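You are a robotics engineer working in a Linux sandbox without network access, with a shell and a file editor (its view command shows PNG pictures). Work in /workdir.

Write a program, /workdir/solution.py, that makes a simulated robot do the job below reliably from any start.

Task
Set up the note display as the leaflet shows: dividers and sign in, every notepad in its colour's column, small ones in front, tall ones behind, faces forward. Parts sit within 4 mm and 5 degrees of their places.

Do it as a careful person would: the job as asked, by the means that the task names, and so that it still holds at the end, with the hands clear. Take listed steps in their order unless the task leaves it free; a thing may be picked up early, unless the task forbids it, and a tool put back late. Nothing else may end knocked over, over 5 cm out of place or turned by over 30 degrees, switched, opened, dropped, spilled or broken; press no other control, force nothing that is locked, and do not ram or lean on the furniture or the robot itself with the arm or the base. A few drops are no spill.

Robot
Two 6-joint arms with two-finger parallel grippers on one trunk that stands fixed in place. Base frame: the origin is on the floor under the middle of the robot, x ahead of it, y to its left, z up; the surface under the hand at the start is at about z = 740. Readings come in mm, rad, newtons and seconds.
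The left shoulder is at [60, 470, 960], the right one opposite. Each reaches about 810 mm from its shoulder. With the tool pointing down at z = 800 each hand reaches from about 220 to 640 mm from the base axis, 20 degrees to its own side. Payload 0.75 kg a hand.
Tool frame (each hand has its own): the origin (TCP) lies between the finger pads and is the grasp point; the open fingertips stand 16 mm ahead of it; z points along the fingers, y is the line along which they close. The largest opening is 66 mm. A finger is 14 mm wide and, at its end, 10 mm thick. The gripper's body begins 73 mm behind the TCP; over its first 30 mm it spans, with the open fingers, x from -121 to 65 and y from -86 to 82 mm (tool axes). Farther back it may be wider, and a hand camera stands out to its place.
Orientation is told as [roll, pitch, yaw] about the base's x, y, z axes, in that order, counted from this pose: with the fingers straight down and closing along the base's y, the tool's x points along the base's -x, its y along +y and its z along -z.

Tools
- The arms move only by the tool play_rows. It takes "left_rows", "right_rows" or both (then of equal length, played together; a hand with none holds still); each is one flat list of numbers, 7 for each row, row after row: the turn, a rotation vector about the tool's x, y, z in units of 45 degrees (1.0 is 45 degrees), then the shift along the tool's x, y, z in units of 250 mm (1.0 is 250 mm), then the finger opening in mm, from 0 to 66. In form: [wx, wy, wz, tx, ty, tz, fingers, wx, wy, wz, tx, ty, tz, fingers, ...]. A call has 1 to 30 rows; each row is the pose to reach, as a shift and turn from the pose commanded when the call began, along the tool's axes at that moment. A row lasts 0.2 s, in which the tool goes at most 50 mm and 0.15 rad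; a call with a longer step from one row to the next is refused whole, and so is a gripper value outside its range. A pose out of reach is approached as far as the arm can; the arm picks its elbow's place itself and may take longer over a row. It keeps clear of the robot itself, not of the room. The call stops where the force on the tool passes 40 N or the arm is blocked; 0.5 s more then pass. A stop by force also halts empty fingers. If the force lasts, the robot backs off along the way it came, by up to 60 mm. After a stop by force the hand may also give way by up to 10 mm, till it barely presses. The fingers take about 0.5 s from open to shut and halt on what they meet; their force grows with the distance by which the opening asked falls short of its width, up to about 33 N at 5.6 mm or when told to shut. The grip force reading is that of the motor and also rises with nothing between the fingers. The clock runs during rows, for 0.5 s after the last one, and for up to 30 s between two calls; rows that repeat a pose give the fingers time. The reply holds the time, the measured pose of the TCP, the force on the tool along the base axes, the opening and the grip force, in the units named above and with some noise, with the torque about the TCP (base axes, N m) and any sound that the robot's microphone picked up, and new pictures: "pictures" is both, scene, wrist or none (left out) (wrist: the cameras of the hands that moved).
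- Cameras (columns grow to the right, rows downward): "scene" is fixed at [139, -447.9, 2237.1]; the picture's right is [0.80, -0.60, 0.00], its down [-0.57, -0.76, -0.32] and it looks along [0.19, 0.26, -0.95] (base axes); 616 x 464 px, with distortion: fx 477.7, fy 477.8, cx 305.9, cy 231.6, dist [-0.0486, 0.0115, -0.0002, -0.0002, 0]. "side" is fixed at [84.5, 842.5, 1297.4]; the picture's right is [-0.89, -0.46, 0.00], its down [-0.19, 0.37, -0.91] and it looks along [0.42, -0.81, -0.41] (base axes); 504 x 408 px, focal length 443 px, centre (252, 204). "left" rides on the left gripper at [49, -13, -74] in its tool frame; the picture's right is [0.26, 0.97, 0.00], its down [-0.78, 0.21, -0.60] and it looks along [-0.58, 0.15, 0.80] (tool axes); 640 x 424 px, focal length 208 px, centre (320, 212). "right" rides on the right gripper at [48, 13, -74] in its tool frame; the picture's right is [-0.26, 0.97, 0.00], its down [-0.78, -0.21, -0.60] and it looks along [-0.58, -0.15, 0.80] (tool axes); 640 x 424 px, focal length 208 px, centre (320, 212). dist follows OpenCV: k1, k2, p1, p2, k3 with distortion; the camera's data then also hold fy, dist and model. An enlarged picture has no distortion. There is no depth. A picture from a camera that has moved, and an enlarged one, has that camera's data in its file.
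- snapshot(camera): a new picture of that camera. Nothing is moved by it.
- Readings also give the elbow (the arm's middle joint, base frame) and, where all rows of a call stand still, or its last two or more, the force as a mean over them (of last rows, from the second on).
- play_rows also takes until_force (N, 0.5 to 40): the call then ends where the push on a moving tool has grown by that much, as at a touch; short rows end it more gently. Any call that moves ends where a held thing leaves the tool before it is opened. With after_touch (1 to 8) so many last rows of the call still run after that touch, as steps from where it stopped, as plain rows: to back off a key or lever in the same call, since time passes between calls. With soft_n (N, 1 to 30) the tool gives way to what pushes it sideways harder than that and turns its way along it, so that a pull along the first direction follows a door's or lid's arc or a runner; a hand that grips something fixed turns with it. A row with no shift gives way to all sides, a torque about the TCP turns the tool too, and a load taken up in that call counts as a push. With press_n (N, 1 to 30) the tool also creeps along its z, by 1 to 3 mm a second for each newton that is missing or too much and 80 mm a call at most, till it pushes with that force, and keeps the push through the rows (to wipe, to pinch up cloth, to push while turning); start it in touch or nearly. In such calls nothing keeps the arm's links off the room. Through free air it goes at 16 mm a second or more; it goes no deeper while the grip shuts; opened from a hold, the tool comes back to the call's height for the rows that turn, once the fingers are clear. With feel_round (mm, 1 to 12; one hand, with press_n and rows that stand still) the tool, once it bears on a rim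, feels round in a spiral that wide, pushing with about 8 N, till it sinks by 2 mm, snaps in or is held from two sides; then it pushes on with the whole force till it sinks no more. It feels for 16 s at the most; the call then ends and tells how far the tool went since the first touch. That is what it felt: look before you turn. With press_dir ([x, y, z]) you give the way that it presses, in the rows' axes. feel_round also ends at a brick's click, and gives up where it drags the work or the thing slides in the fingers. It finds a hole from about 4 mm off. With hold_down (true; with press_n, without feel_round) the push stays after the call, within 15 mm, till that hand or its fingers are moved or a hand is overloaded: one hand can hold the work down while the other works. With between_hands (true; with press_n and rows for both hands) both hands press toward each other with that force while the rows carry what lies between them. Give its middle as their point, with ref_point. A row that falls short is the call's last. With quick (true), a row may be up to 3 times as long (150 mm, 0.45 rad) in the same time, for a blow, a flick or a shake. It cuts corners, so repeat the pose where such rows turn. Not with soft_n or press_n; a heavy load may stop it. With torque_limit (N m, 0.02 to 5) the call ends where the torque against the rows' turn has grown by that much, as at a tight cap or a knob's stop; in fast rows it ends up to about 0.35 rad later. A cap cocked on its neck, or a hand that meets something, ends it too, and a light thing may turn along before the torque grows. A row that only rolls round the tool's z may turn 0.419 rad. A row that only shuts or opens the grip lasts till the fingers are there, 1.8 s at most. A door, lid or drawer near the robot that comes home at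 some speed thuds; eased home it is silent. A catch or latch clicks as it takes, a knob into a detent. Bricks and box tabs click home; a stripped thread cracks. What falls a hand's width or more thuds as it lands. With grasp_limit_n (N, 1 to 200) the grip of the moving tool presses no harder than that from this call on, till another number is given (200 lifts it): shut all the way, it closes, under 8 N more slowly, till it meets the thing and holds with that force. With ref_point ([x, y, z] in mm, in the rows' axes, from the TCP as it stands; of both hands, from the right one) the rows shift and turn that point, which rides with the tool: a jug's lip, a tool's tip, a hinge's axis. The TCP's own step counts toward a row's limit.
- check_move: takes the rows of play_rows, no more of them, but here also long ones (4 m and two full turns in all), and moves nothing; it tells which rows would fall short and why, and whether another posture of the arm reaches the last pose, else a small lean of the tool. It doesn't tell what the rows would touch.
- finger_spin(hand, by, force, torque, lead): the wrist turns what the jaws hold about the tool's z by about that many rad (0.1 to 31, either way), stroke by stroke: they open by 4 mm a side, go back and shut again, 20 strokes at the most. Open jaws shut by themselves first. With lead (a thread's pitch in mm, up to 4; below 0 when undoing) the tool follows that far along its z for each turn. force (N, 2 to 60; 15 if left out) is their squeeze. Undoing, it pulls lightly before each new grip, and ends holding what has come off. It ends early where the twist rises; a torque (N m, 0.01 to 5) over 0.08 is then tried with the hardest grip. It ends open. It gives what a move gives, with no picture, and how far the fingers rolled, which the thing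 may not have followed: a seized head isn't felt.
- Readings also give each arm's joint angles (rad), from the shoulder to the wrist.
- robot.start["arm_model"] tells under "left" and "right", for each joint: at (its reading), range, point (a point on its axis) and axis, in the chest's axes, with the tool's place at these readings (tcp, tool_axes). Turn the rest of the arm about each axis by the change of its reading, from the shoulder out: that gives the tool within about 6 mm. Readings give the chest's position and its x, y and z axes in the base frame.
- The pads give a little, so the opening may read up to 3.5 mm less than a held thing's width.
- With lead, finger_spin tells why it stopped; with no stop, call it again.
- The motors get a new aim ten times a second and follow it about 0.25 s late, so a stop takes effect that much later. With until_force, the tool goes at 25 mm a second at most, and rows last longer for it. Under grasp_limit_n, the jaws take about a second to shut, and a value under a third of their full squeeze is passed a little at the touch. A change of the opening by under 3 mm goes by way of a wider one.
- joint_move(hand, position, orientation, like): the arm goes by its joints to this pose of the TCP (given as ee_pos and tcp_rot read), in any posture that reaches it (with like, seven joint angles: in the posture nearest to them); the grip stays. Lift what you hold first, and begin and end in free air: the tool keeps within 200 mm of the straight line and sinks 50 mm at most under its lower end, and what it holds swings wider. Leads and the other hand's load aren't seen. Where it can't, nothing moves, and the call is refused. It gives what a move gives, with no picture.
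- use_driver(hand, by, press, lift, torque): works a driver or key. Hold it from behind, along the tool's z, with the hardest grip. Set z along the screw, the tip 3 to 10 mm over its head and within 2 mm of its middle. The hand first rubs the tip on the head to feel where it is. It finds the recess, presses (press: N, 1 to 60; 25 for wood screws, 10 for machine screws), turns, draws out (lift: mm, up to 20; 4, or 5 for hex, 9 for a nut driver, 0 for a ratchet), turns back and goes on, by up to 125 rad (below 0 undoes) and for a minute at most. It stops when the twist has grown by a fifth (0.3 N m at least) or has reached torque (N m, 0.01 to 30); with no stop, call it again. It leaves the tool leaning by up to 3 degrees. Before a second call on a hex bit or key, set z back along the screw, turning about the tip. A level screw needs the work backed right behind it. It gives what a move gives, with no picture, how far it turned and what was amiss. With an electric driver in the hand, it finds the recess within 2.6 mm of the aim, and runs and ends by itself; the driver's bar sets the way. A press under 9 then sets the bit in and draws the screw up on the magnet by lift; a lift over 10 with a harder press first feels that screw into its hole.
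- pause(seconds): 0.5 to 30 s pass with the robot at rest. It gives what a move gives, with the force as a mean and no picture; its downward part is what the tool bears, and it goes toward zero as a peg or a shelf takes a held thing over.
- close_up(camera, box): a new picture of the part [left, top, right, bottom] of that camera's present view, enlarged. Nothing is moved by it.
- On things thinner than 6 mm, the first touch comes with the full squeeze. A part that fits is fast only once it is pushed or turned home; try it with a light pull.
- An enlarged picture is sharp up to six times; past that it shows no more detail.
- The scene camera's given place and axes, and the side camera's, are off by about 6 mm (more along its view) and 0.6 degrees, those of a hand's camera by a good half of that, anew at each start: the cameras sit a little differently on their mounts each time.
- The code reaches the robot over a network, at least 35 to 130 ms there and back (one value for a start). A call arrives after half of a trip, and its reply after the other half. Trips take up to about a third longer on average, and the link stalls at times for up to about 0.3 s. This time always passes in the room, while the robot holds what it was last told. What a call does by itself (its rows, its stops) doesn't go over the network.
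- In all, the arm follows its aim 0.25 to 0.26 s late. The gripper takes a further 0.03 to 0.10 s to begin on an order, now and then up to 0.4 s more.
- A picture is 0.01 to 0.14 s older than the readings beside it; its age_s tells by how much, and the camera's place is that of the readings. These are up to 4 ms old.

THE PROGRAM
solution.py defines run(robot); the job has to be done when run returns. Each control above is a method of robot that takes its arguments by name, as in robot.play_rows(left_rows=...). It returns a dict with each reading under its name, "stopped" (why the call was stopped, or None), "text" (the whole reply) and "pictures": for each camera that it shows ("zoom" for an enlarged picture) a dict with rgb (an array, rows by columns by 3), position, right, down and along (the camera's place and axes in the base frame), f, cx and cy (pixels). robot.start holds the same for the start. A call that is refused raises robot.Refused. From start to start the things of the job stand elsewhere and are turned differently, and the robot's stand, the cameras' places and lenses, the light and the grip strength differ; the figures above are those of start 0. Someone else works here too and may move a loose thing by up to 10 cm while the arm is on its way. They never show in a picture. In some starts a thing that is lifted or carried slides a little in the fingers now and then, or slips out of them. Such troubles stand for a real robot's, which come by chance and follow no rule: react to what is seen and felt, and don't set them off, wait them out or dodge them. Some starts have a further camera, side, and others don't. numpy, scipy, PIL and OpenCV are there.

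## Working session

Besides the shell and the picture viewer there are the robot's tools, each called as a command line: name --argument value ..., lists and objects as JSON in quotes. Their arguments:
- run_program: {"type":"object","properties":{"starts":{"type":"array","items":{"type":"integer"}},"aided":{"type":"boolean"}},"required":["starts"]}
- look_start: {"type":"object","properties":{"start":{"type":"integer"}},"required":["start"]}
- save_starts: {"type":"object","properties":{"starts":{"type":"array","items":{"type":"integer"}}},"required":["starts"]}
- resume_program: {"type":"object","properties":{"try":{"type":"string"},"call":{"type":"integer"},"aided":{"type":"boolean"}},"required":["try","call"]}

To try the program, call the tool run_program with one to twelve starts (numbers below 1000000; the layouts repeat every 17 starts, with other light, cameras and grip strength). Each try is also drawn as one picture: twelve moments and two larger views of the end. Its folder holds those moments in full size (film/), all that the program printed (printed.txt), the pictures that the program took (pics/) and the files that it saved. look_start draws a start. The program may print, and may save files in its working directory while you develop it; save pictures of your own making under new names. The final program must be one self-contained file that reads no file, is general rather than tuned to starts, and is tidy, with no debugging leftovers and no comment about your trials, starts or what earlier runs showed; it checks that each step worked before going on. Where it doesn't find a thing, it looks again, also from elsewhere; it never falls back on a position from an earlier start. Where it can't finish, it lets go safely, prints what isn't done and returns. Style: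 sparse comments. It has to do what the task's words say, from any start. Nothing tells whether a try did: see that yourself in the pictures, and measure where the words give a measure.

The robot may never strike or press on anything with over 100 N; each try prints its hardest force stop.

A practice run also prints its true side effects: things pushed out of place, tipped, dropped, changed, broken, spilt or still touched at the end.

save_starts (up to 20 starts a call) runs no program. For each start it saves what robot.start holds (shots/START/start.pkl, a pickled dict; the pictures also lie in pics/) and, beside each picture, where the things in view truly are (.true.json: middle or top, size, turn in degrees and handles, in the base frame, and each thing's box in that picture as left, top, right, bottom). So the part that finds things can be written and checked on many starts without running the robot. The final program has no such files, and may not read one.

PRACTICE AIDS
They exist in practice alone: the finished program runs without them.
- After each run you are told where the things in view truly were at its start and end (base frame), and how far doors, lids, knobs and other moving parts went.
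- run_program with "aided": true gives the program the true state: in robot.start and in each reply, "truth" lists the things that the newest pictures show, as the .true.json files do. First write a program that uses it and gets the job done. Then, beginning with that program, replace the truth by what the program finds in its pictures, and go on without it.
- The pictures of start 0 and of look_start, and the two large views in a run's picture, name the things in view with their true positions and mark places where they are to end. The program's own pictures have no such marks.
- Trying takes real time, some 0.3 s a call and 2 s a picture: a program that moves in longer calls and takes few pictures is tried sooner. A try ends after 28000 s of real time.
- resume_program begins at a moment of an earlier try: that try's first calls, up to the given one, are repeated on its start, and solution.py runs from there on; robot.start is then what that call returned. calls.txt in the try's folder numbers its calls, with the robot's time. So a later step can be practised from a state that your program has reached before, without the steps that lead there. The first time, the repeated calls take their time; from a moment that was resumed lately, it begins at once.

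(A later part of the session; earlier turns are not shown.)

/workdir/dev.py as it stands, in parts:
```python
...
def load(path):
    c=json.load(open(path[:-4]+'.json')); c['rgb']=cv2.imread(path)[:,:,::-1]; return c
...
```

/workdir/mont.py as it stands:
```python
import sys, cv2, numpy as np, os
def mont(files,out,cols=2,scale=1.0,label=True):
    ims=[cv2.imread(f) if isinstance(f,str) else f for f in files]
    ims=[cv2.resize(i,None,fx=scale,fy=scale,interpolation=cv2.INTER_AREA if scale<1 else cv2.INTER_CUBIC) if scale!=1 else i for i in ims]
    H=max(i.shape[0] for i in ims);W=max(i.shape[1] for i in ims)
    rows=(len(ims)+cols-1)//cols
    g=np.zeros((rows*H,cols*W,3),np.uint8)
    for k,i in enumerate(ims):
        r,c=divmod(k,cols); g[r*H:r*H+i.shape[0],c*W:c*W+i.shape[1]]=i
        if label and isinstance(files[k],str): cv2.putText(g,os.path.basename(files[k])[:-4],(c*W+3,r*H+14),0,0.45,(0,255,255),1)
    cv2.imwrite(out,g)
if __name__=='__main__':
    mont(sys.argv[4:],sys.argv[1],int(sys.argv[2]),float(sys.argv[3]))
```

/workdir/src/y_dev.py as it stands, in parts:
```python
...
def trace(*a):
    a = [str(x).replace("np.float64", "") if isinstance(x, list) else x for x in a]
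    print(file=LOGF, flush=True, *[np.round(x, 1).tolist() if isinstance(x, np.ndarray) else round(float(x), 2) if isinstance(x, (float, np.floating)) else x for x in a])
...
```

```bash
cd /workdir; cat > tr.sh <<'E'
#!/bin/bash
# usage: tr.sh run start [tail lines]
tail -n ${3:-30} runs/$1_start$2/trace.txt | sed 's/ flip False//g; s/ notepad//; s/-0\.0\b/0/g; s/\b0\.0\b/0/g; s/\.0\b//g; s/\b0\./\./g; s/, / /g; s/[()]//g; s/'"'"'//g' | cut -c1-${4:-170}
E
chmod +x tr.sh; grep -h labels runs/012_start*/trace.txt | cut -c1-220; ./tr.sh 012 0 14; echo; ./tr.sh 012 5 12; echo; grep -A200 "PLAN blue square" runs/012_start2/trace.txt > /tmp/t.txt; wc -l /tmp/t.txt; ./tr.sh 012 2 $(wc -l < /tmp/t.txt) | head -48
```

```text
labels [[87.30000305175781, 77.19999694824219, 34.099998474121094], [58.099998474121094, 80.0999984741211, 89.0], [83.0, 93.80000305175781, 66.5], [119.80000305175781, 68.4000015258789, 65.19999694824219]] (['yellow', 'b
labels [[95.4000015258789, 86.0999984741211, 41.20000076293945], [61.70000076293945, 84.0999984741211, 95.0999984741211], [71.9000015258789, 80.5, 58.79999923706055], [92.5999984741211, 52.099998474121094, 50.70000076293
labels [[113.5999984741211, 102.4000015258789, 46.0], [70.19999694824219, 98.5, 109.0], [97.69999694824219, 112.9000015258789, 77.80000305175781], [143.0, 85.5999984741211, 81.69999694824219]] (['yellow', 'blue', 'green'
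labels [[140.1999969482422, 128.39999389648438, 59.79999923706055], [88.80000305175781, 118.69999694824219, 124.5999984741211], [98.30000305175781, 108.4000015258789, 77.0], [146.1999969482422, 84.9000015258789, 80.5]] (
labels [[122.5999984741211, 103.4000015258789, 42.0], [76.30000305175781, 97.30000305175781, 94.9000015258789], [96.5, 103.69999694824219, 64.0999984741211], [133.39999389648438, 73.5999984741211, 62.20000076293945]] (['
labels [[116.19999694824219, 99.4000015258789, 41.900001525878906], [78.80000305175781, 102.30000305175781, 102.19999694824219], [102.5999984741211, 109.19999694824219, 71.19999694824219], [140.89999389648438, 77.5999984
PLACED yellow tall .76 [-.1 -.1 -.3 0 -.2 -.2]
clock 362.1 cpu 108.8
PLAN blue tall 6.42 | left tilt 40 thick .5 at [  5.  20. 123.] | right tilt 60 thick .5 at [  5. -34. 123.] | [0 7] [433.5 20 872.4]
  route right 0 0 3 24 [25 25]
  arrived right [.1 .2 .1 .3 .2 .3] [.5 -.4 2.1 .4 1.3 -.8]
  route left 0 40 3 8 [25 23.5]
  arrived left [-.1 0 .2 .9 -.2 -.7] [.3 .5 1.5 .9 1 -1.7]
  look left .74 [.1 .2 .1 -1.1 .5 -1.8] [.79 [0 .1 -.1 -.1 -.2 0] T[.6 -.6 .2]] 88
  settled 0 [-.1 -.3 .1 .2 .1 .4]
  settled 1 [.1 .1 -.1 -.2 .4 -.1]
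CLOSED blue tall .2 [-.2 -.1 0 -.4 0 .4]
  look left .69 [-.1 0 .2 -.8 .2 -.7] [.5 [.2 -.8 .6 2.4 .7 -1] T[.4 -8.1 21.9]] 89
  look left .53 [-.1 0 .1 -1.2 .4 -.9] [.29 [1.6 1 -.1 -2.4 3 -3.8] T[-3.8 -9.6 22.5]] 90
TROUBLE the blue tall is not in the hand

INHAND [.2 -1.3 1.3 2.3 1.3 .6]
  route left 40 40 .55 13 [25 12.4]
  arrived left [.3 .1 .2 -.1 -1.2 .7] [.8 .6 1 .3 1.3 -.9]
  post right 1.19 [415 -9.6 840] [240.5 -24.9 953.3]
  route right 0 40 3 30 [25 25]
  arrived right [.2 .1 -.1 -2.1 -.9 .4] [1.5 .4 1.7 -1 1.2 1.8]
  look right .76 [-.1 .1 .1 -1.3 -.1 -.5] [] 126
  look left .78 [.1 .3 -.1 1.9 -.1 1.9] [.45 [-.3 -1.8 .4 3.4 -1 -2.8] T?] 127
  look right .76 [0 .2 0 -.1 -.1 .3] [.28 [-.3 -1.8 .4 3.4 -1 -2.8] T?] 128
  look left .78 [0 0 0 .3 -.1 .7] [.44 [-.2 -2 .5 3.6 -1.9 -2.1] T?] 129
  look right .75 [.1 .2 -.1 .3 -.1 .7] [.28 [-.2 -2 .5 3.6 -1.9 -2.1] T?] 130
TROUBLE the yellow square is not in the hand

75 /tmp/t.txt
PLAN blue square .44 | right tilt 0 thick .5 at [ 2.  . 99.] |  | [0 1.5] 
  route left 0 0 3 15 [16 25]
  arrived left [-.1 -.1 0 -.7 1.2 -2.2] [.5 -.4 2 .4 1.3 -.7]
  route right 40 80 1.61 39 [25 25]
  arrived right [.2 -.1 .2 -.5 -.4 -.2] [.1 .4 1.6 0 1.2 -1.5]
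  look right .59 [-.1 -.1 -.1 1 -.9 -.5] [.64 [-.1 .6 -.2 -.7 .1 0] T[-2.1 -.3 .3]] 147
  settled 0 [.2 .2 -.1 -.5 .5 -.2]
  settled 1 [.2 -.1 .1 .6 -.1 .7]
CLOSED blue square .4 [-.1 .2 .1 .3 .9 1]
  look right .6 [.2 0 .2 0 .6 -.2] [.62 [0 1.7 -.1 -2.3 -.1 -2] T[-6.6 -1.1 -2.1]] 148
INHAND [.2 1.7 -.1 -2.3 .6 -1]
  route right 160 160 -1.06 23 [23.2 11.4]
  arrived right [-.2 0 .3 -.3 -.7 -.3] [.7 .6 1.1 0 1.5 -.9]
  post left 1.27 [463.8 -144.9 840] [299.2 -85 953.3]
  route left 0 0 3 25 [25 25]
  arrived left [.2 -.1 .2 -1.4 1.4 -.9] [1.4 .6 1.2 -1 1 1.5]
  look left .78 [0 .2 0 0 1.2 .7] [] 149
  look right .81 [0 .1 -.1 .1 -.8 -.6] [.59 [.4 -.9 -.3 1.4 .6 .9] T[-4 .5 -.9]] 150
  look left .76 [.1 -.1 0 -.2 -1.2 -.5] [.58 [.4 -.9 -.3 1.4 .6 .9] T[-4 .5 -.9]] 151
  settled 0 [-.1 -.1 0 -.1 .6 -1.6]
  look right .79 [.2 -.1 0 -.1 -.3 -2.7] [.61 [.1 -1.2 .7 1.7 .2 0] T[-3.1 .8 -.4]] 152
  look left .78 [.1 .1 -.1 -.8 -.8 -.1] [.62 [.1 -1.2 .7 1.7 .2 0] T[-3.1 .8 -.4]] 153
  settled 2 [-.1 .2 .1 1.6 .4 2.1]
  DOWN 63 [-.2 .2 -.1 -4.8 -.2 62.2]
  settled 2 [-1.6 1.4 -.2 -1.1 -4.1 -16.8]
  look right .74 [.1 .3 .1 .4 .9 1.6] [.61 [-.8 .4 .2 -.6 -1.5 1.2] T[-2.7 .3 -.5]] 154
  look left .77 [.2 -.1 0 .1 -1.2 -.5] [.55 [-.8 .4 .2 -.6 -1.5 1.2] T[-2.7 .3 -.5]] 155
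  settled 4 [-1.2 1.8 0 -2.6 -4.4 -16.3]
  DOWN 12 [1.3 -2.2 .1 5.4 4.9 39.1]
  look right .75 [-.1 .2 -.1 0 .2 .2] [.58 [-.6 -1.1 -.2 1.7 -1.1 1.2] T[-2 .1 .4]] 156
  look left .75 [-.2 .2 0 0 -2 .3] [.56 [-.6 -1.1 -.2 1.7 -1.1 1.2] T[-2 .1 .4]] 157
BLOCKED 19 [.5 -3.2 -.1 6.7 3.4 40.2]
  settled 2 [-1.1 1.7 -.3 -2.3 -3.6 -17.3]
  look right .76 [-.1 .1 0 -.1 0 .2] [.65 [-1 .1 0 -.3 -1.7 .1] T[-3.1 -.1 .3]] 158
  look left .76 [0 0 0 .5 0 .2] [.5 [-1 .1 0 -.3 -1.7 .1] T[-3.1 -.1 .3]] 159
  look right .75 [-.1 .1 0 .2 .5 0] [.57 [-.7 .7 -.1 -1.3 -1.3 0] T[-4.2 -.2 .2]] 160
  look left .76 [0 .1 0 .1 0 .1] [.53 [-.7 .7 -.1 -1.3 -1.3 0] T[-4.2 -.2 .2]] 161
  settled 4 [-.5 1.8 0 -3 -3.3 -16.5]
  DOWN 12 [.7 -2.2 -.1 5 3.4 39.3]
  look right .75 [.1 0 0 -.4 -.2 0] [.56 [-.5 -1.1 .8 1.5 -1 2.4] T[-2.3 -.2 2]] 162
  look left .75 [-.1 0 .1 .8 -.6 .4] [.6 [-.5 -1.1 .8 1.5 -1 2.4] T[-2.3 -.2 2]] 163
BLOCKED 19 [.1 -3.4 .8 6.6 2.8 41.8]
  settled 2 [-1.2 2.1 -.5 -4 -4.1 -18.3]
  look right .73 [0 -.2 0 0 -.3 -.1] [.58 [-.7 -1.2 .7 2.2 -1.5 -.8] T[-2 .4 .7]] 164
  look left .76 [0 0 0 .4 .1 .4] [.72 [-.7 -1.2 .7 2.2 -1.5 -.8] T[-2 .4 .7]] 165
  settled 4 [-1.9 2.5 -.8 -5.1 -4.6 -17.7]
  DOWN 12 [2.2 -2.7 .5 6.7 5.3 40.6]
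  look right .74 [0 -.1 0 .3 0 -.1] [.56 [-1.6 -.3 .7 .4 -2.3 1.4] T[-1.5 .1 2.2]] 166
```

```bash
cd /workdir; python3 mont.py v/m.png 2 0.72 runs/012_start2/ov/{147,148,150,151}.jpg runs/012_start0/ov/{088,089}.jpg
```

```text
(no output)
```

View /workdir/v/m.png

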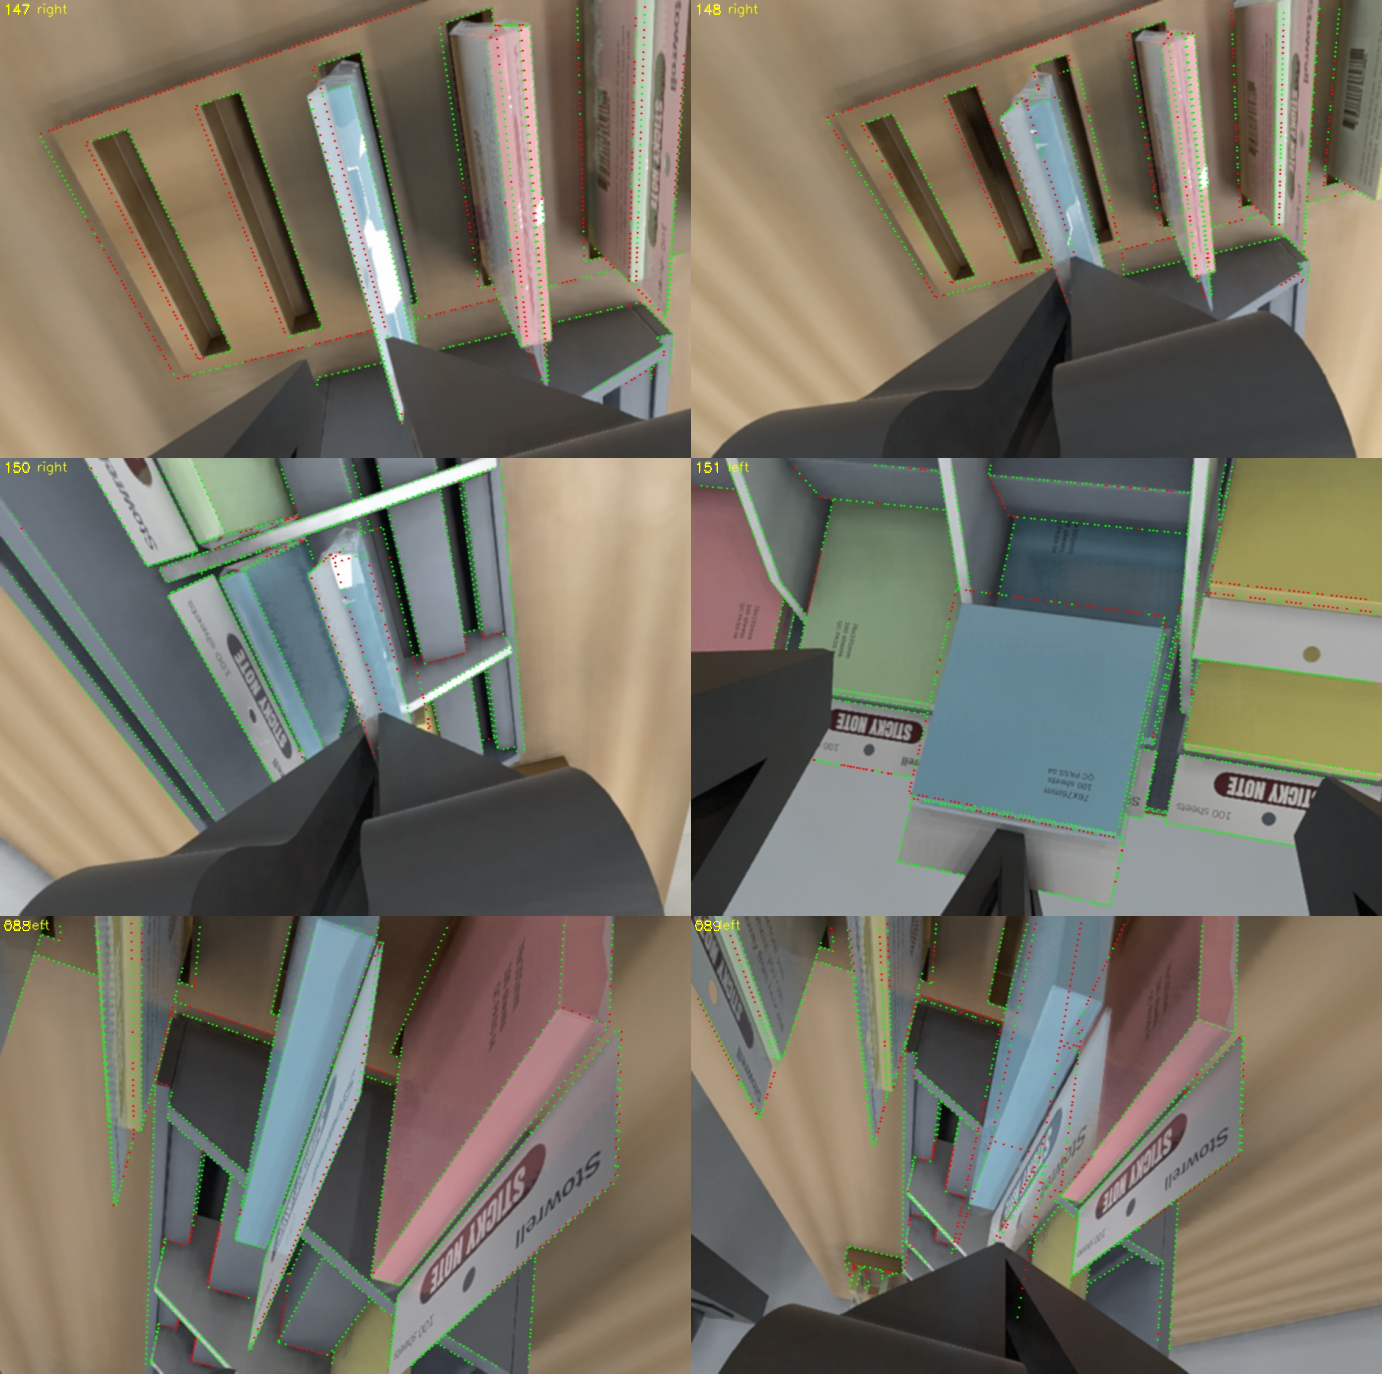

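```bash
cd /workdir; ls runs/012_start0/pics | grep png | tail -7; tail -12 runs/012_start0/calls.txt; python3 mont.py v/m.png 2 1 $(ls runs/012_start0/pics/*.png | tail -4) runs/012_start0/film/11*.png runs/012_start5/ov/128.jpg; python3 -c "
import json,glob
for f in sorted(glob.glob('runs/012_start0/pics/*.true.json'))[-6:]:
    t=json.load(open(f)); print(f[-22:],t['time_s'],[(x['centre'],x['tilt'],x['yaw']) for x in t['things'] if 'tall' in x['name'] and x['centre'][1]>100 and x['centre'][0]<520])
"
```

```text
358_zoom.png
363_left.png
364_zoom.png
370_left.png
371_zoom.png
372_left.png
373_zoom.png
328 376.2 s play_rows
329 376.3 s snapshot
330 376.6 s close_up
331 378.2 s play_rows
332 379.4 s play_rows
333 380.2 s play_rows
334 381.5 s play_rows
335 383.1 s play_rows
336 383.2 s snapshot
337 383.4 s close_up
338 384.4 s snapshot
339 385.5 s close_up
```

View /workdir/v/m.png

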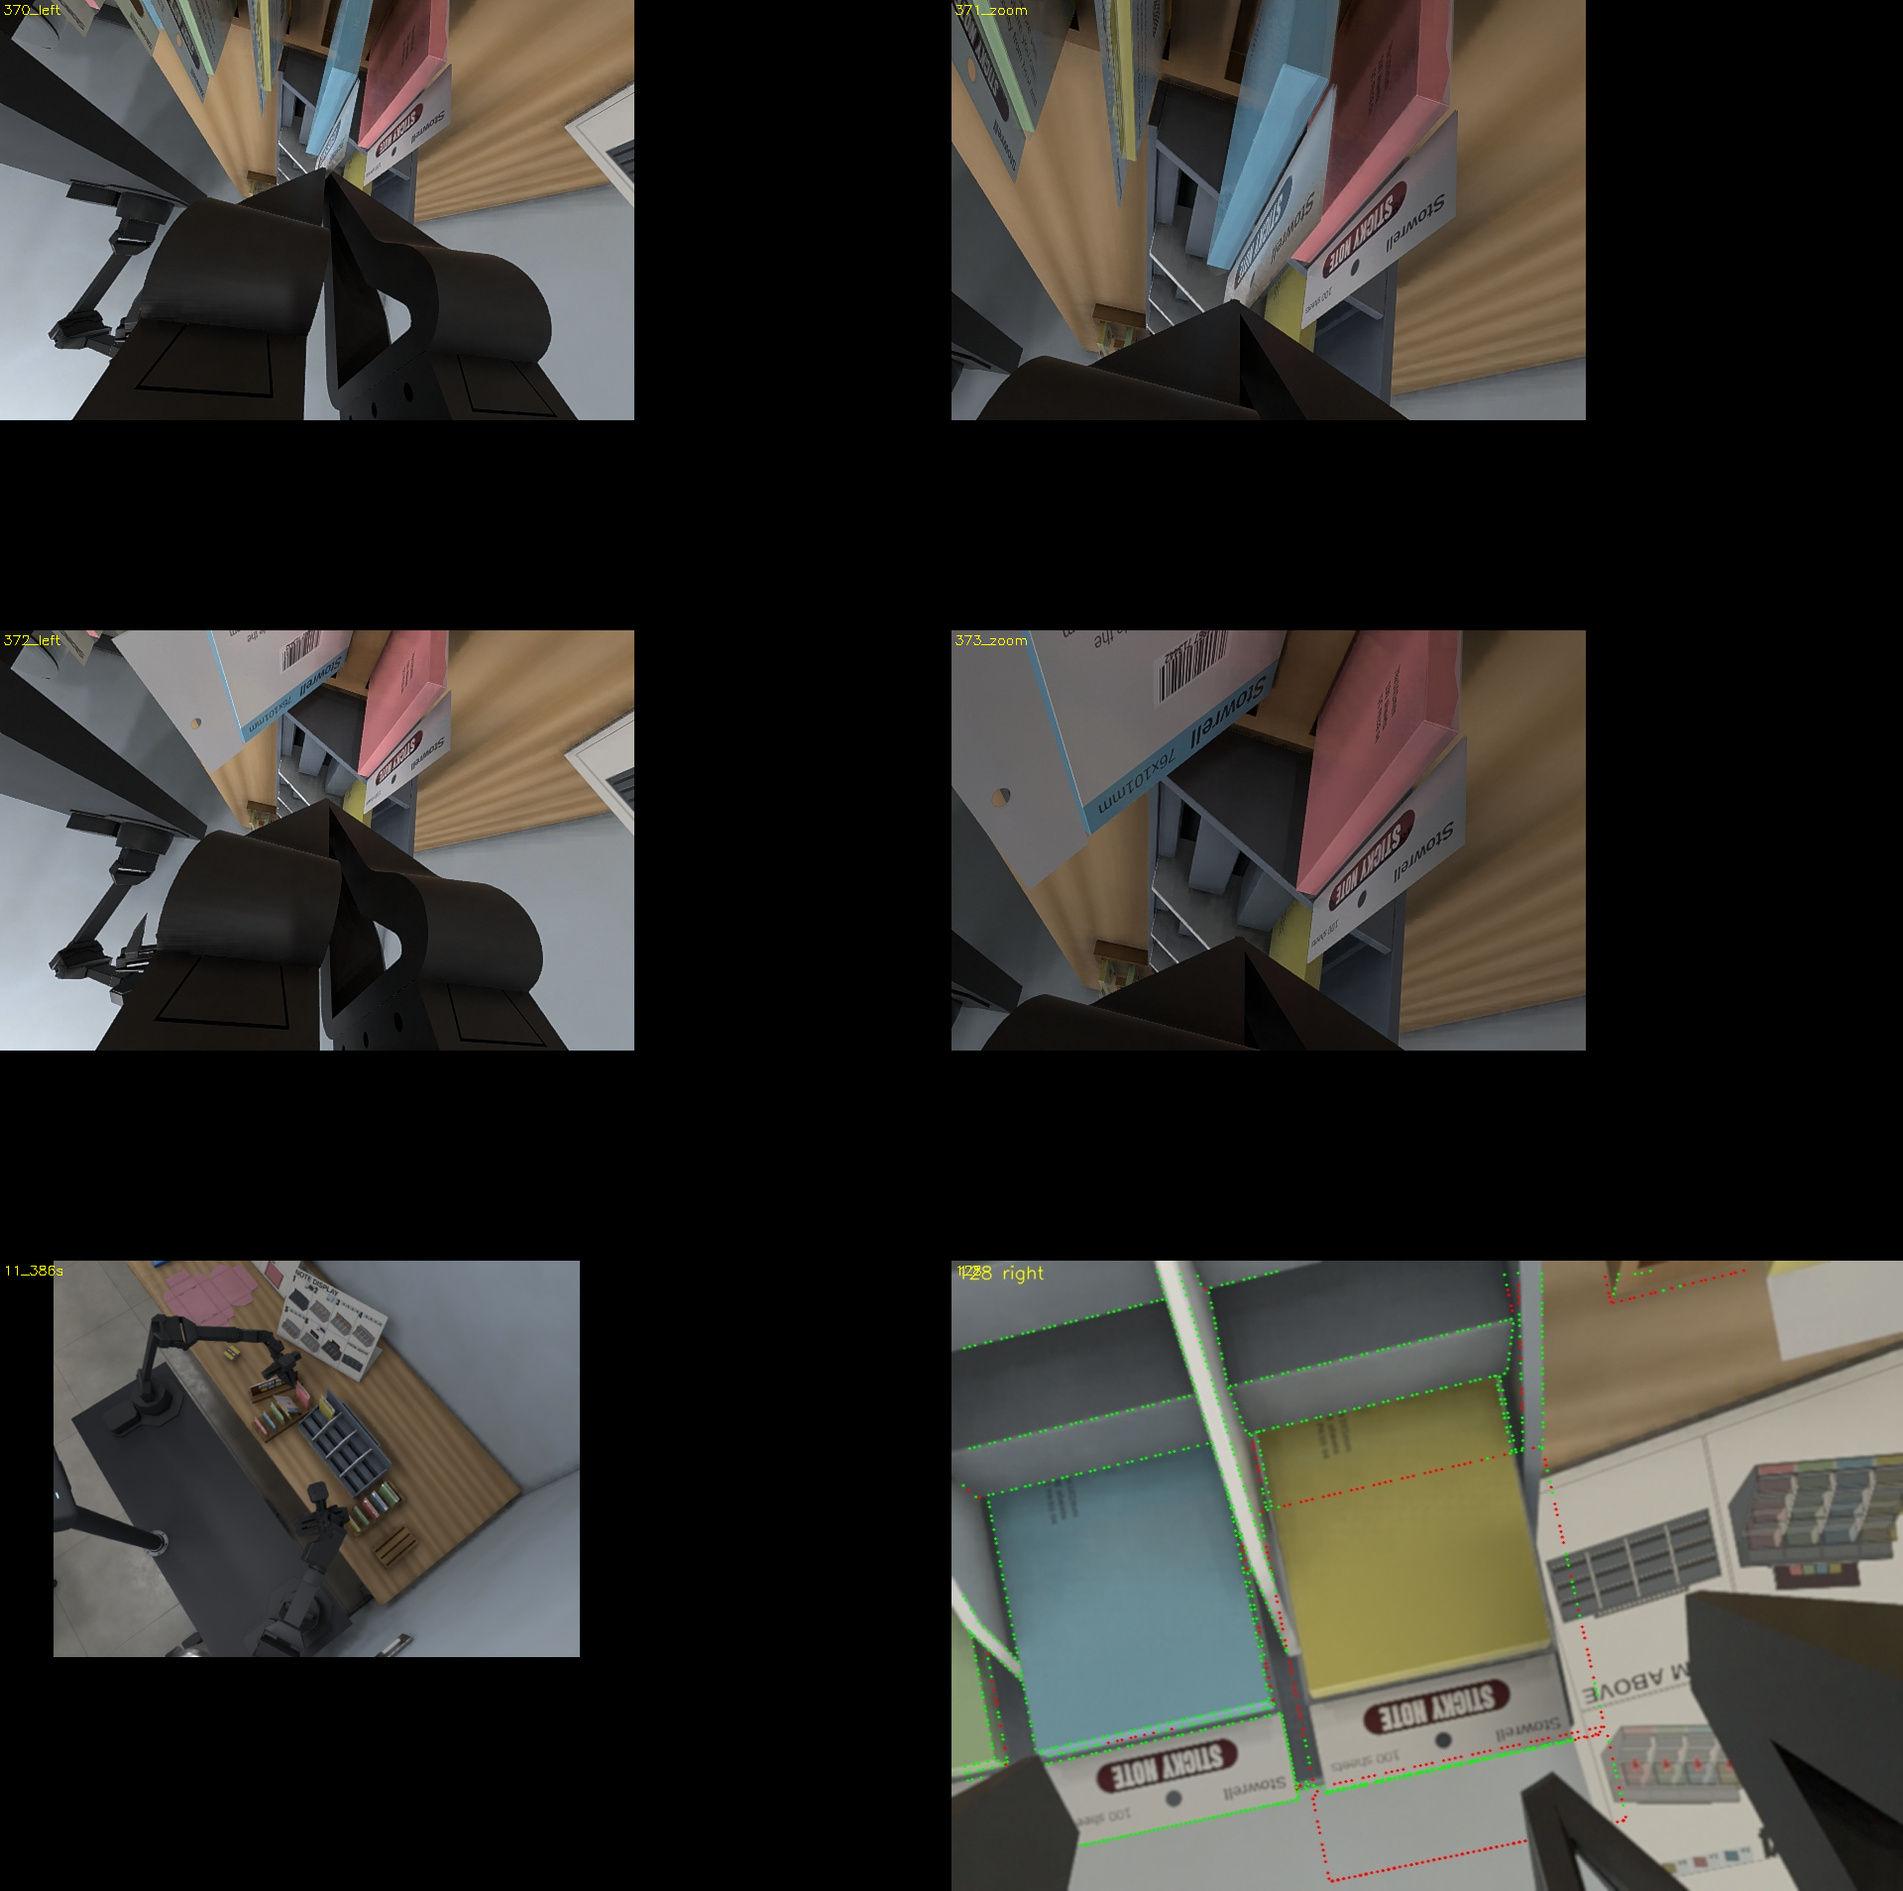

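```bash
cd /workdir; cat runs/012_start*/printed.txt | cut -c1-300; ./tr.sh 012 5 24 | head -13; grep -h "CLOSED\|INHAND" runs/012_start2/trace.txt | sed 's/ notepad//' | paste - - | cut -c1-140;  python3 mont.py v/m.png 2 0.6 runs/012_start5/ov/{124,125}.jpg
```

```text
Not done: the blue tall notepad is not in the hand
Not done: the blue square notepad does not go in
Not done: the yellow square notepad is not in the hand
PLACED pink tall .79 [.2 -.1 -.1 .6 -1.3 -.2]
clock 527.6 cpu 168.09
PLAN yellow square .84 | left tilt 20 thick .5 at [ 2. 25. 99.] |  | [0 1.5] 
  route right 0 0 3 15 [23.3 25]
  arrived right [0 -.4 .3 1.2 .5 .6] [.5 -.4 2 .5 1.3 -.8]
  route left 0 0 3 26 [25 25]
  arrived left [-.3 .1 -.2 -1.2 1.1 .6] [.6 .3 1.7 .4 .9 -1.2]
  look left .64 [.1 -.1 0 2.1 .1 -1.6] [.68 [0 .3 0 -.4 0 .1] T[2.6 1.3 .4]] 124
  settled 1 [0 -.7 .3 1.1 -1.2 1.5]
  settled 1 [.3 -.1 .5 .7 .8 .2]
CLOSED yellow square 0 [.3 -.4 -.2 -1 -1.5 .8]
  look left .65 [0 .1 0 -.1 0 .3] [.56 [-.1 -1.3 1.3 2.3 -.5 .4] T?] 125
INHAND [.2 -1.3 1.3 2.3 1.3 .6]
CLOSED divider 4.2 [-0.3, 0.1, 0.3, 1.2, 0.2, 0.3]	INHAND [0.2, -0.1, -0.2, 0.3, 1.1, 0.5]
CLOSED divider 4.1 [-0.2, -0.1, -0.0, -0.7, 1.0, 1.5]	INHAND [-0.1, -0.2, -0.1, 0.4, -1.6, 0.8]
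CLOSED divider 4.1 [-0.3, 0.2, 0.3, 1.1, 0.3, 0.8]	INHAND [0.1, -0.6, 0.3, 1.2, 1.1, 1.1]
CLOSED yellow tall 0.0 [-0.2, -0.1, 0.2, 0.4, 0.2, 0.9]	INHAND [-0.0, -0.1, -0.1, 0.6, -0.1, 1.1]
CLOSED blue tall 0.0 [-0.7, 0.5, -0.2, 1.1, -0.1, 0.5]	INHAND [-0.3, -0.1, 0.5, 0.3, -0.5, 1.7]
CLOSED blue tall 0.0 [0.0, 0.1, -0.1, -1.3, 0.6, 1.6]	INHAND [0.2, -0.2, -0.1, 0.7, -1.4, -2.5]
CLOSED green tall 0.3 [0.1, -0.1, -0.0, 0.8, 0.1, 0.9]	INHAND [-0.4, -0.3, -0.1, 0.7, -0.2, 1.1]
CLOSED pink tall 0.1 [0.1, 0.3, -0.2, 3.1, -0.5, 1.3]	INHAND [-0.3, -0.0, 0.5, 0.3, -1.0, 3.2]
CLOSED pink tall 0.0 [-0.3, -0.5, -0.2, -2.1, -0.8, 0.6]	INHAND [-0.3, -0.2, -0.1, 0.7, -2.4, -2.9]
CLOSED yellow square 0.0 [-0.2, -0.2, -0.1, -0.6, -1.7, 2.6]	INHAND [-2.4, -4.3, 1.2, 6.4, 6.5, 7.2]
CLOSED blue square 0.4 [-0.1, 0.2, 0.1, 0.3, 0.9, 1.0]	INHAND [0.2, 1.7, -0.1, -2.3, 0.6, -1.0]
```

View /workdir/v/m.png

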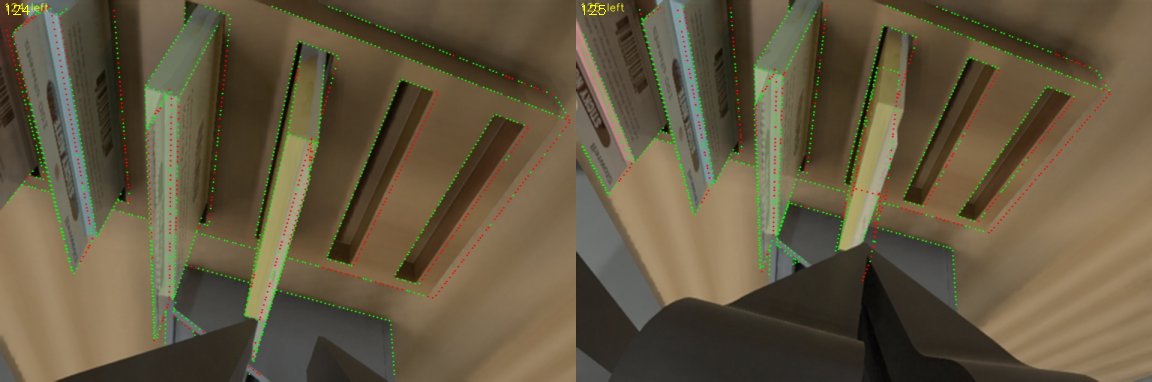

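```bash
cd /workdir; tail -22 runs/012_start5/calls.txt | tr '\n' ';'; cat > solution.py <<'E'
import numpy as np
from scipy.spatial.transform import Rotation
DOWN = np.diag([-1., 1., -1.])
def run(robot):
    r = robot.start
    print(r['text'][:600])
    for k in range(7):
        R = Rotation.from_euler('xyz', r['left_tcp_rot']).as_matrix() @ DOWN
        d = R.T @ np.array([0, 0, 1.]) * (0 if k == 0 else 9) / 250
        r = robot.play_rows(left_rows=[0, 0, 0, *(d / 2), 0, 0, 0, 0, *d, 0], pictures='wrist')
        t = r['truth']; t = t['things'] if isinstance(t, dict) else t
        p = np.array(r['left_ee_pos'])
        x = min(t, key=lambda x: np.hypot(*(np.array(x['centre'][:2]) - p[:2] - [0, -20]) * [1, .2]))
        print(k, r['left_ee_pos'], r['left_ft_force'], r['left_opening'], r['left_finger_force'], r['stopped'], x['name'][:6], x['centre'], x['tilt'])
E
```

```text
445 540.5 s play_rows;446 540.6 s snapshot;447 540.9 s close_up;448 542.3 s play_rows;449 543.1 s play_rows;450 544.3 s play_rows;451 545.1 s play_rows;452 546.3 s play_rows;453 547.9 s play_rows;454 548.0 s snapshot;455 548.2 s close_up;456 552.7 s play_rows;457 560.3 s play_rows;458 560.4 s snapshot;459 561.0 s snapshot;460 561.1 s snapshot;461 561.6 s close_up;462 561.6 s close_up;463 563.1 s snapshot;464 563.2 s snapshot;465 565.6 s close_up;466 565.7 s close_up;
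```

resume_program --try "012_start0" --call 334 --aided true

```text
start 0: the program ran to its end; ended at 388 s after 7 calls; force stops 0; side effects: pad blue l is still touched; picture: runs/013_start0/film.png
truly, at the start (base frame, mm): small bagged notepad middle [330.0, 160.0, 784.0], turned -90.0 degrees; small bagged notepad middle [370.0, 160.0, 784.0], turned -90.0 degrees; square bagged notepad middle [410.0, 160.0, 796.0], turned -90.0 degrees; square bagged notepad middle [450.0, 160.0, 796.0], turned -90.0 degrees; tall bagged notepad middle [490.0, 160.0, 812.0], turned -90.0 degrees; tall bagged notepad middle [530.0, 160.0, 812.0], turned -90.0 degrees; small bagged notepad middle [385.0, -340.0, 784.0], turned -90.0 degrees; small bagged notepad middle [425.0, -340.0, 784.0], turned -90.0 degrees; square bagged notepad middle [465.0, -340.0, 796.0], turned -90.0 degrees; square bagged notepad middle [505.0, -340.0, 796.0], turned -90.0 degrees; tall bagged notepad middle [545.0, -340.0, 812.0], turned -90.0 degrees; tall bagged notepad middle [585.0, -340.0, 812.0], turned -90.0 degrees; display divider middle [464.0, -468.0, 805.0], turned -89.0 degrees; display divider middle [464.0, -498.0, 805.0], turned -89.0 degrees; display divider middle [465.0, -528.0, 805.0], turned -89.0 degrees; header sign middle [480.0, 282.0, 788.0], turned -14.0 degrees
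truly, at the end (base frame, mm): small bagged notepad middle [326.0, 162.0, 784.0], turned -90.0 degrees; small bagged notepad middle [365.0, 162.0, 784.0], turned -90.0 degrees; square bagged notepad middle [405.0, 162.0, 796.0], turned -90.0 degrees; square bagged notepad middle [445.0, 163.0, 796.0], turned -90.0 degrees; tall bagged notepad middle [484.0, 164.0, 839.0], turned -89.0 degrees; tall bagged notepad middle [525.0, 163.0, 812.0], turned -90.0 degrees; small bagged notepad middle [385.0, -340.0, 784.0], turned -90.0 degrees; small bagged notepad middle [425.0, -340.0, 784.0], turned -90.0 degrees; square bagged notepad middle [465.0, -340.0, 796.0], turned -90.0 degrees; square bagged notepad middle [505.0, -340.0, 796.0], turned -90.0 degrees; tall bagged notepad middle [545.0, -340.0, 812.0], turned -90.0 degrees; tall bagged notepad middle [554.0, 44.0, 856.0], turned -90.0 degrees; display divider middle [523.0, -2.0, 809.0], turned -90.0 degrees; display divider middle [525.0, -90.0, 809.0], turned -90.0 degrees; display divider middle [525.0, -178.0, 809.0], turned -90.0 degrees; header sign middle [480.0, 282.0, 788.0], turned -14.0 degrees
clock: 380.9
left_ee_pos: [503.9, 181.1, 879.2]
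left_tcp_rot: [0.033, -0.784, -1.586]
left_ft_force: [-0.4, 1.3, 5.4]
left_mean force: [1.08, 0.04, 5.16]
left_ft_torque: [0.26, -0.03, -0.07]
left_opening: 0.1
left_finger_force: 32.7
left_joint angles: [0.325, 0.564, 0.0, 1.574, 0.958, 0.942, -1.817]
left_elbow: [259.7, 403.3, 1182.4]
right_ee_pos: [262.3, -276.2, 1059.1]
right_tcp_rot: [0.11, -0.428, 1.222]
right_ft_force: [7.1, 3.6, 2.7]
right_mean force: [6.82, 4.46, 2.09]
right_ft_torque: [-0.09, -0.06, -0.04]
right_opening: 66.0
right_finger_force: 0.0
right_joint angles: [0.511, -0.449, 0
0 [503.9, 181.1, 879.2] [-0.3, 1.4, 5.8] 0.1 32.9 None tall b [490.0, 160.0, 812.0] 0
1 [502.8, 181.2, 879.2] [-0.2, -0.7, -1.1] 0.1 33.3 None tall b [490.0, 160.0, 812.0] 0
2 [501.7, 182.2, 879.7] [-1.6, -1.1, -6.6] 0.1 33.0 None tall b [488.0, 161.0, 813.0] 0
3 [499.7, 183.2, 881.2] [2.3, -1.2, -9.1] 0.1 32.6 None tall b [485.0, 163.0, 814.0] 1
4 [499.4, 183.3, 888.3] [0.9, -1.7, -9.9] 0.1 32.9 None tall b [485.0, 164.0, 821.0] 2
5 [499.4, 183.2, 897.2] [-1.3, 0.0, -10.8] 0.1 32.4 None tall b [485.0, 164.0, 830.0] 2
6 [498.9, 183.3, 906.5] [-0.3, -0.1, -9.4] 0.1 32.9 None tall b [484.0, 164.0, 839.0] 3
```

```bash
cd /workdir; cat > solution.py <<'E'
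def run(robot):
    r = robot.start
    print([l for l in r['text'].split('\n') if not l.startswith(('right_', 'chest'))], r['stopped'])
    r = robot.pause(seconds=2)
    print([l for l in r['text'].split('\n') if not l.startswith(('right_', 'chest'))], r['stopped'])
E
```

```text
(no output)
```

resume_program --try "012_start5" --call 453

```text
start 5: the program ran to its end; ended at 549 s after 1 calls; force stops 0; side effects: none; picture: runs/014_start5/film.png
truly, at the start (base frame, mm): small bagged notepad middle [279.0, 129.0, 784.0], turned -89.0 degrees; small bagged notepad middle [319.0, 130.0, 784.0], turned -89.0 degrees; square bagged notepad middle [359.0, 131.0, 796.0], turned -89.0 degrees; square bagged notepad middle [399.0, 131.0, 796.0], turned -89.0 degrees; tall bagged notepad middle [439.0, 132.0, 812.0], turned -89.0 degrees; tall bagged notepad middle [479.0, 132.0, 812.0], turned -89.0 degrees; small bagged notepad middle [299.0, -403.0, 784.0], turned -87.0 degrees; small bagged notepad middle [339.0, -401.0, 784.0], turned -87.0 degrees; square bagged notepad middle [378.0, -399.0, 796.0], turned -87.0 degrees; square bagged notepad middle [418.0, -397.0, 796.0], turned -87.0 degrees; tall bagged notepad middle [458.0, -396.0, 812.0], turned -87.0 degrees; tall bagged notepad middle [498.0, -394.0, 812.0], turned -87.0 degrees; display divider middle [446.0, -534.0, 805.0], turned -99.0 degrees; display divider middle [441.0, -564.0, 805.0], turned -99.0 degrees; display divider middle [437.0, -594.0, 805.0], turned -99.0 degrees; header sign middle [378.0, 242.0, 788.0], turned 1.0 degrees
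truly, at the end (base frame, mm): small bagged notepad middle [280.0, 129.0, 784.0], turned -89.0 degrees; small bagged notepad middle [320.0, 130.0, 784.0], turned -89.0 degrees; square bagged notepad middle [360.0, 130.0, 796.0], turned -89.0 degrees; square bagged notepad middle [401.0, 131.0, 796.0], turned -89.0 degrees; tall bagged notepad middle [456.0, -95.0, 856.0], turned -90.0 degrees; tall bagged notepad middle [455.0, -273.0, 856.0], turned -90.0 degrees; small bagged notepad middle [299.0, -403.0, 784.0], turned -87.0 degrees; small bagged notepad middle [338.0, -401.0, 784.0], turned -87.0 degrees; square bagged notepad middle [378.0, -399.0, 796.0], turned -87.0 degrees; square bagged notepad middle [418.0, -397.0, 796.0], turned -87.0 degrees; tall bagged notepad middle [455.0, -185.0, 856.0], turned -90.0 degrees; tall bagged notepad middle [456.0, -7.0, 856.0], turned -90.0 degrees; display divider middle [425.0, -52.0, 809.0], turned -90.0 degrees; display divider middle [424.0, -140.0, 809.0], turned -90.0 degrees; display divider middle [424.0, -228.0, 809.0], turned -90.0 degrees; header sign middle [378.0, 242.0, 788.0], turned 1.0 degrees
['clock: 546.1', 'left_ee_pos: [402.2, 155.5, 891.3]', 'left_tcp_rot: [-0.054, -0.403, -1.522]', 'left_ft_force: [0.7, 0.1, -8.4]', 'left_ft_torque: [-0.18, -0.28, 0.17]', 'left_opening: 0.0', 'left_finger_force: 19.0', 'left_joint angles: [0.595, 0.353, 0.0, 1.728, 0.454, 0.908, -1.194]', 'left_elbow: [193.8, 379.5, 1220.8]', "left joints allow a turn about the tool's z of: [1.745, -4.189]"] None
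['clock: 548.7', 'left_ee_pos: [402.6, 154.8, 892.4]', 'left_tcp_rot: [-0.053, -0.405, -1.524]', 'left_ft_force: [2.6, -0.6, -7.0]', 'left_mean force: [1.65, -0.93, -7.53]', 'left_ft_torque: [-0.14, -0.27, 0.1]', 'left_opening: 0.0', 'left_finger_force: 19.4', 'left_joint angles: [0.595, 0.351, 0.0, 1.724, 0.452, 0.909, -1.192]', 'left_elbow: [193.8, 379.5, 1220.8]'] None
```

```bash
cd /workdir; cat > solution.py <<'E'
import numpy as np
from scipy.spatial.transform import Rotation
DOWN = np.diag([-1., 1., -1.])
def run(robot):
    r = robot.start
    print(r['left_opening'], r['left_finger_force'])
    for k in range(10):
        R = Rotation.from_euler('xyz', r['left_tcp_rot']).as_matrix() @ DOWN
        d = R.T @ np.array([0, 0, 1.]) * (0 if k == 0 else 9) / 250
        r = robot.play_rows(left_rows=[0, 0, 0, *(d / 2), 0, 0, 0, 0, *d, 0], pictures='wrist')
        t = r['truth']; t = t['things'] if isinstance(t, dict) else t
        p = np.array(r['left_ee_pos'])
        x = min(t, key=lambda x: np.hypot(*(np.array(x['centre'][:2]) - p[:2] - [0, -20]) * [1, .2]))
        print(k, r['left_ee_pos'], r['left_ft_force'], r['left_opening'], r['left_finger_force'], r['stopped'], x['name'][:6], x['centre'], x['tilt'])
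E
```

```text
(no output)
```

resume_program --try "012_start5" --call 452 --aided true

```text
start 5: the program ran to its end; ended at 554 s after 10 calls; force stops 0; side effects: pad yellow s is still touched; picture: runs/015_start5/film.png
truly, at the start (base frame, mm): small bagged notepad middle [279.0, 129.0, 784.0], turned -89.0 degrees; small bagged notepad middle [319.0, 130.0, 784.0], turned -89.0 degrees; square bagged notepad middle [359.0, 131.0, 796.0], turned -89.0 degrees; square bagged notepad middle [399.0, 131.0, 796.0], turned -89.0 degrees; tall bagged notepad middle [439.0, 132.0, 812.0], turned -89.0 degrees; tall bagged notepad middle [479.0, 132.0, 812.0], turned -89.0 degrees; small bagged notepad middle [299.0, -403.0, 784.0], turned -87.0 degrees; small bagged notepad middle [339.0, -401.0, 784.0], turned -87.0 degrees; square bagged notepad middle [378.0, -399.0, 796.0], turned -87.0 degrees; square bagged notepad middle [418.0, -397.0, 796.0], turned -87.0 degrees; tall bagged notepad middle [458.0, -396.0, 812.0], turned -87.0 degrees; tall bagged notepad middle [498.0, -394.0, 812.0], turned -87.0 degrees; display divider middle [446.0, -534.0, 805.0], turned -99.0 degrees; display divider middle [441.0, -564.0, 805.0], turned -99.0 degrees; display divider middle [437.0, -594.0, 805.0], turned -99.0 degrees; header sign middle [378.0, 242.0, 788.0], turned 1.0 degrees
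truly, at the end (base frame, mm): small bagged notepad middle [279.0, 130.0, 784.0], turned -89.0 degrees; small bagged notepad middle [319.0, 131.0, 784.0], turned -89.0 degrees; square bagged notepad middle [359.0, 132.0, 796.0], turned -89.0 degrees; square bagged notepad middle [396.0, 134.0, 842.0], turned -89.0 degrees; tall bagged notepad middle [456.0, -95.0, 856.0], turned -90.0 degrees; tall bagged notepad middle [455.0, -273.0, 856.0], turned -90.0 degrees; small bagged notepad middle [299.0, -403.0, 784.0], turned -87.0 degrees; small bagged notepad middle [338.0, -401.0, 784.0], turned -87.0 degrees; square bagged notepad middle [378.0, -399.0, 796.0], turned -87.0 degrees; square bagged notepad middle [418.0, -397.0, 796.0], turned -87.0 degrees; tall bagged notepad middle [455.0, -185.0, 856.0], turned -90.0 degrees; tall bagged notepad middle [456.0, -7.0, 856.0], turned -90.0 degrees; display divider middle [425.0, -52.0, 809.0], turned -90.0 degrees; display divider middle [424.0, -140.0, 809.0], turned -90.0 degrees; display divider middle [424.0, -228.0, 809.0], turned -90.0 degrees; header sign middle [378.0, 242.0, 788.0], turned 1.0 degrees
0.0 23.8
0 [402.9, 155.5, 848.6] [-1.5, 1.7, 7.9] 0.0 23.9 None square [400.0, 130.0, 796.0] 2
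1 [400.9, 155.7, 848.4] [0.7, -1.8, -1.3] 0.0 23.7 None square [399.0, 130.0, 796.0] 3
2 [398.7, 157.9, 849.1] [-0.1, -0.6, -7.4] 0.0 23.2 None square [397.0, 133.0, 797.0] 3
3 [398.3, 158.7, 854.4] [0.8, -1.0, -9.1] 0.0 23.5 None square [396.0, 134.0, 802.0] 2
4 [398.0, 159.2, 863.5] [-0.2, 0.1, -8.3] 0.0 22.9 None square [396.0, 134.0, 797.0] 3
5 [397.4, 159.2, 872.3] [0.4, -0.6, -9.0] 0.0 22.1 None square [395.0, 135.0, 805.0] 3
6 [397.4, 159.4, 881.5] [0.5, -0.9, -8.9] 0.0 23.0 None square [395.0, 135.0, 814.0] 2
7 [398.1, 159.2, 890.4] [-0.1, -1.5, -9.0] 0.0 22.9 None square [396.0, 135.0, 823.0] 2
8 [397.5, 159.5, 899.6] [-0.4, -0.4, -8.8] 0.0 22.8 None square [395.0, 135.0, 833.0] 2
9 [398.2, 159.0, 908.8] [0.2, -0.9, -8.8] 0.0 23.1 None square [396.0, 134.0, 842.0] 2
```

```bash
cd /workdir; cat > solution.py <<'E'
import numpy as np
from scipy.spatial.transform import Rotation
DOWN = np.diag([-1., 1., -1.])
def run(robot):
    r = robot.start
    for k, w in enumerate([(2,-1,9),(2,-1.5,9),(0,-.5,5)]+[(0,0,3)]*9+[(0,0,10)]*2):
        R = Rotation.from_euler('xyz', r['left_tcp_rot']).as_matrix() @ DOWN
        d = R.T @ np.array(w) / 250
        r = robot.play_rows(left_rows=[0, 0, 0, *(d / 2), 0, 0, 0, 0, *d, 0], pictures='wrist')
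        t = r['truth']; t = t['things'] if isinstance(t, dict) else t
        p = np.array(r['left_ee_pos'])
        x = min(t, key=lambda x: np.hypot(*(np.array(x['centre'][:2]) - p[:2] - [0, -20]) * [1, .2]))
        print(k, r['clock'], r['left_ee_pos'], r['left_finger_force'], x['centre'], x['tilt'])
E
```

```text
(no output)
```

resume_program --try "012_start5" --call 452 --aided true

```text
start 5: the program ran to its end; ended at 558 s after 14 calls; force stops 0; side effects: pad yellow s is still touched; picture: runs/016_start5/film.png
truly, at the start (base frame, mm): small bagged notepad middle [279.0, 129.0, 784.0], turned -89.0 degrees; small bagged notepad middle [319.0, 130.0, 784.0], turned -89.0 degrees; square bagged notepad middle [359.0, 131.0, 796.0], turned -89.0 degrees; square bagged notepad middle [399.0, 131.0, 796.0], turned -89.0 degrees; tall bagged notepad middle [439.0, 132.0, 812.0], turned -89.0 degrees; tall bagged notepad middle [479.0, 132.0, 812.0], turned -89.0 degrees; small bagged notepad middle [299.0, -403.0, 784.0], turned -87.0 degrees; small bagged notepad middle [339.0, -401.0, 784.0], turned -87.0 degrees; square bagged notepad middle [378.0, -399.0, 796.0], turned -87.0 degrees; square bagged notepad middle [418.0, -397.0, 796.0], turned -87.0 degrees; tall bagged notepad middle [458.0, -396.0, 812.0], turned -87.0 degrees; tall bagged notepad middle [498.0, -394.0, 812.0], turned -87.0 degrees; display divider middle [446.0, -534.0, 805.0], turned -99.0 degrees; display divider middle [441.0, -564.0, 805.0], turned -99.0 degrees; display divider middle [437.0, -594.0, 805.0], turned -99.0 degrees; header sign middle [378.0, 242.0, 788.0], turned 1.0 degrees
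truly, at the end (base frame, mm): small bagged notepad middle [280.0, 129.0, 784.0], turned -89.0 degrees; small bagged notepad middle [320.0, 130.0, 784.0], turned -89.0 degrees; square bagged notepad middle [360.0, 130.0, 796.0], turned -89.0 degrees; square bagged notepad middle [399.0, 133.0, 838.0], turned -89.0 degrees; tall bagged notepad middle [456.0, -95.0, 856.0], turned -90.0 degrees; tall bagged notepad middle [455.0, -273.0, 856.0], turned -90.0 degrees; small bagged notepad middle [299.0, -403.0, 784.0], turned -87.0 degrees; small bagged notepad middle [338.0, -401.0, 784.0], turned -87.0 degrees; square bagged notepad middle [378.0, -399.0, 796.0], turned -87.0 degrees; square bagged notepad middle [418.0, -397.0, 796.0], turned -87.0 degrees; tall bagged notepad middle [455.0, -185.0, 856.0], turned -90.0 degrees; tall bagged notepad middle [456.0, -7.0, 856.0], turned -90.0 degrees; display divider middle [425.0, -52.0, 809.0], turned -90.0 degrees; display divider middle [424.0, -140.0, 809.0], turned -90.0 degrees; display divider middle [424.0, -228.0, 809.0], turned -90.0 degrees; header sign middle [378.0, 242.0, 788.0], turned 1.0 degrees
0 545.5 [401.5, 156.3, 849.0] 23.5 [399.0, 131.0, 797.0] 3
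1 546.5 [402.2, 156.4, 852.7] 23.1 [400.0, 132.0, 800.0] 3
2 547.5 [402.1, 156.4, 854.0] 23.2 [400.0, 132.0, 801.0] 3
3 548.5 [402.7, 156.2, 855.7] 23.5 [400.0, 132.0, 797.0] 2
4 549.4 [401.6, 157.1, 856.1] 22.9 [399.0, 133.0, 798.0] 2
5 550.4 [401.8, 157.1, 858.6] 22.6 [399.0, 133.0, 800.0] 2
6 551.4 [401.7, 156.9, 862.3] 22.8 [399.0, 132.0, 804.0] 2
7 552.4 [402.1, 156.6, 864.9] 23.6 [399.0, 132.0, 807.0] 2
8 553.4 [401.9, 156.6, 868.4] 23.2 [399.0, 132.0, 810.0] 2
9 554.4 [401.7, 156.6, 871.9] 22.9 [399.0, 132.0, 814.0] 2
10 555.3 [402.8, 156.1, 873.9] 22.9 [400.0, 132.0, 816.0] 2
11 556.3 [402.4, 156.4, 877.0] 23.4 [400.0, 132.0, 819.0] 2
12 557.3 [400.8, 157.3, 886.8] 23.3 [399.0, 133.0, 828.0] 2
13 558.3 [401.4, 157.4, 896.0] 23.5 [399.0, 133.0, 838.0] 2
```

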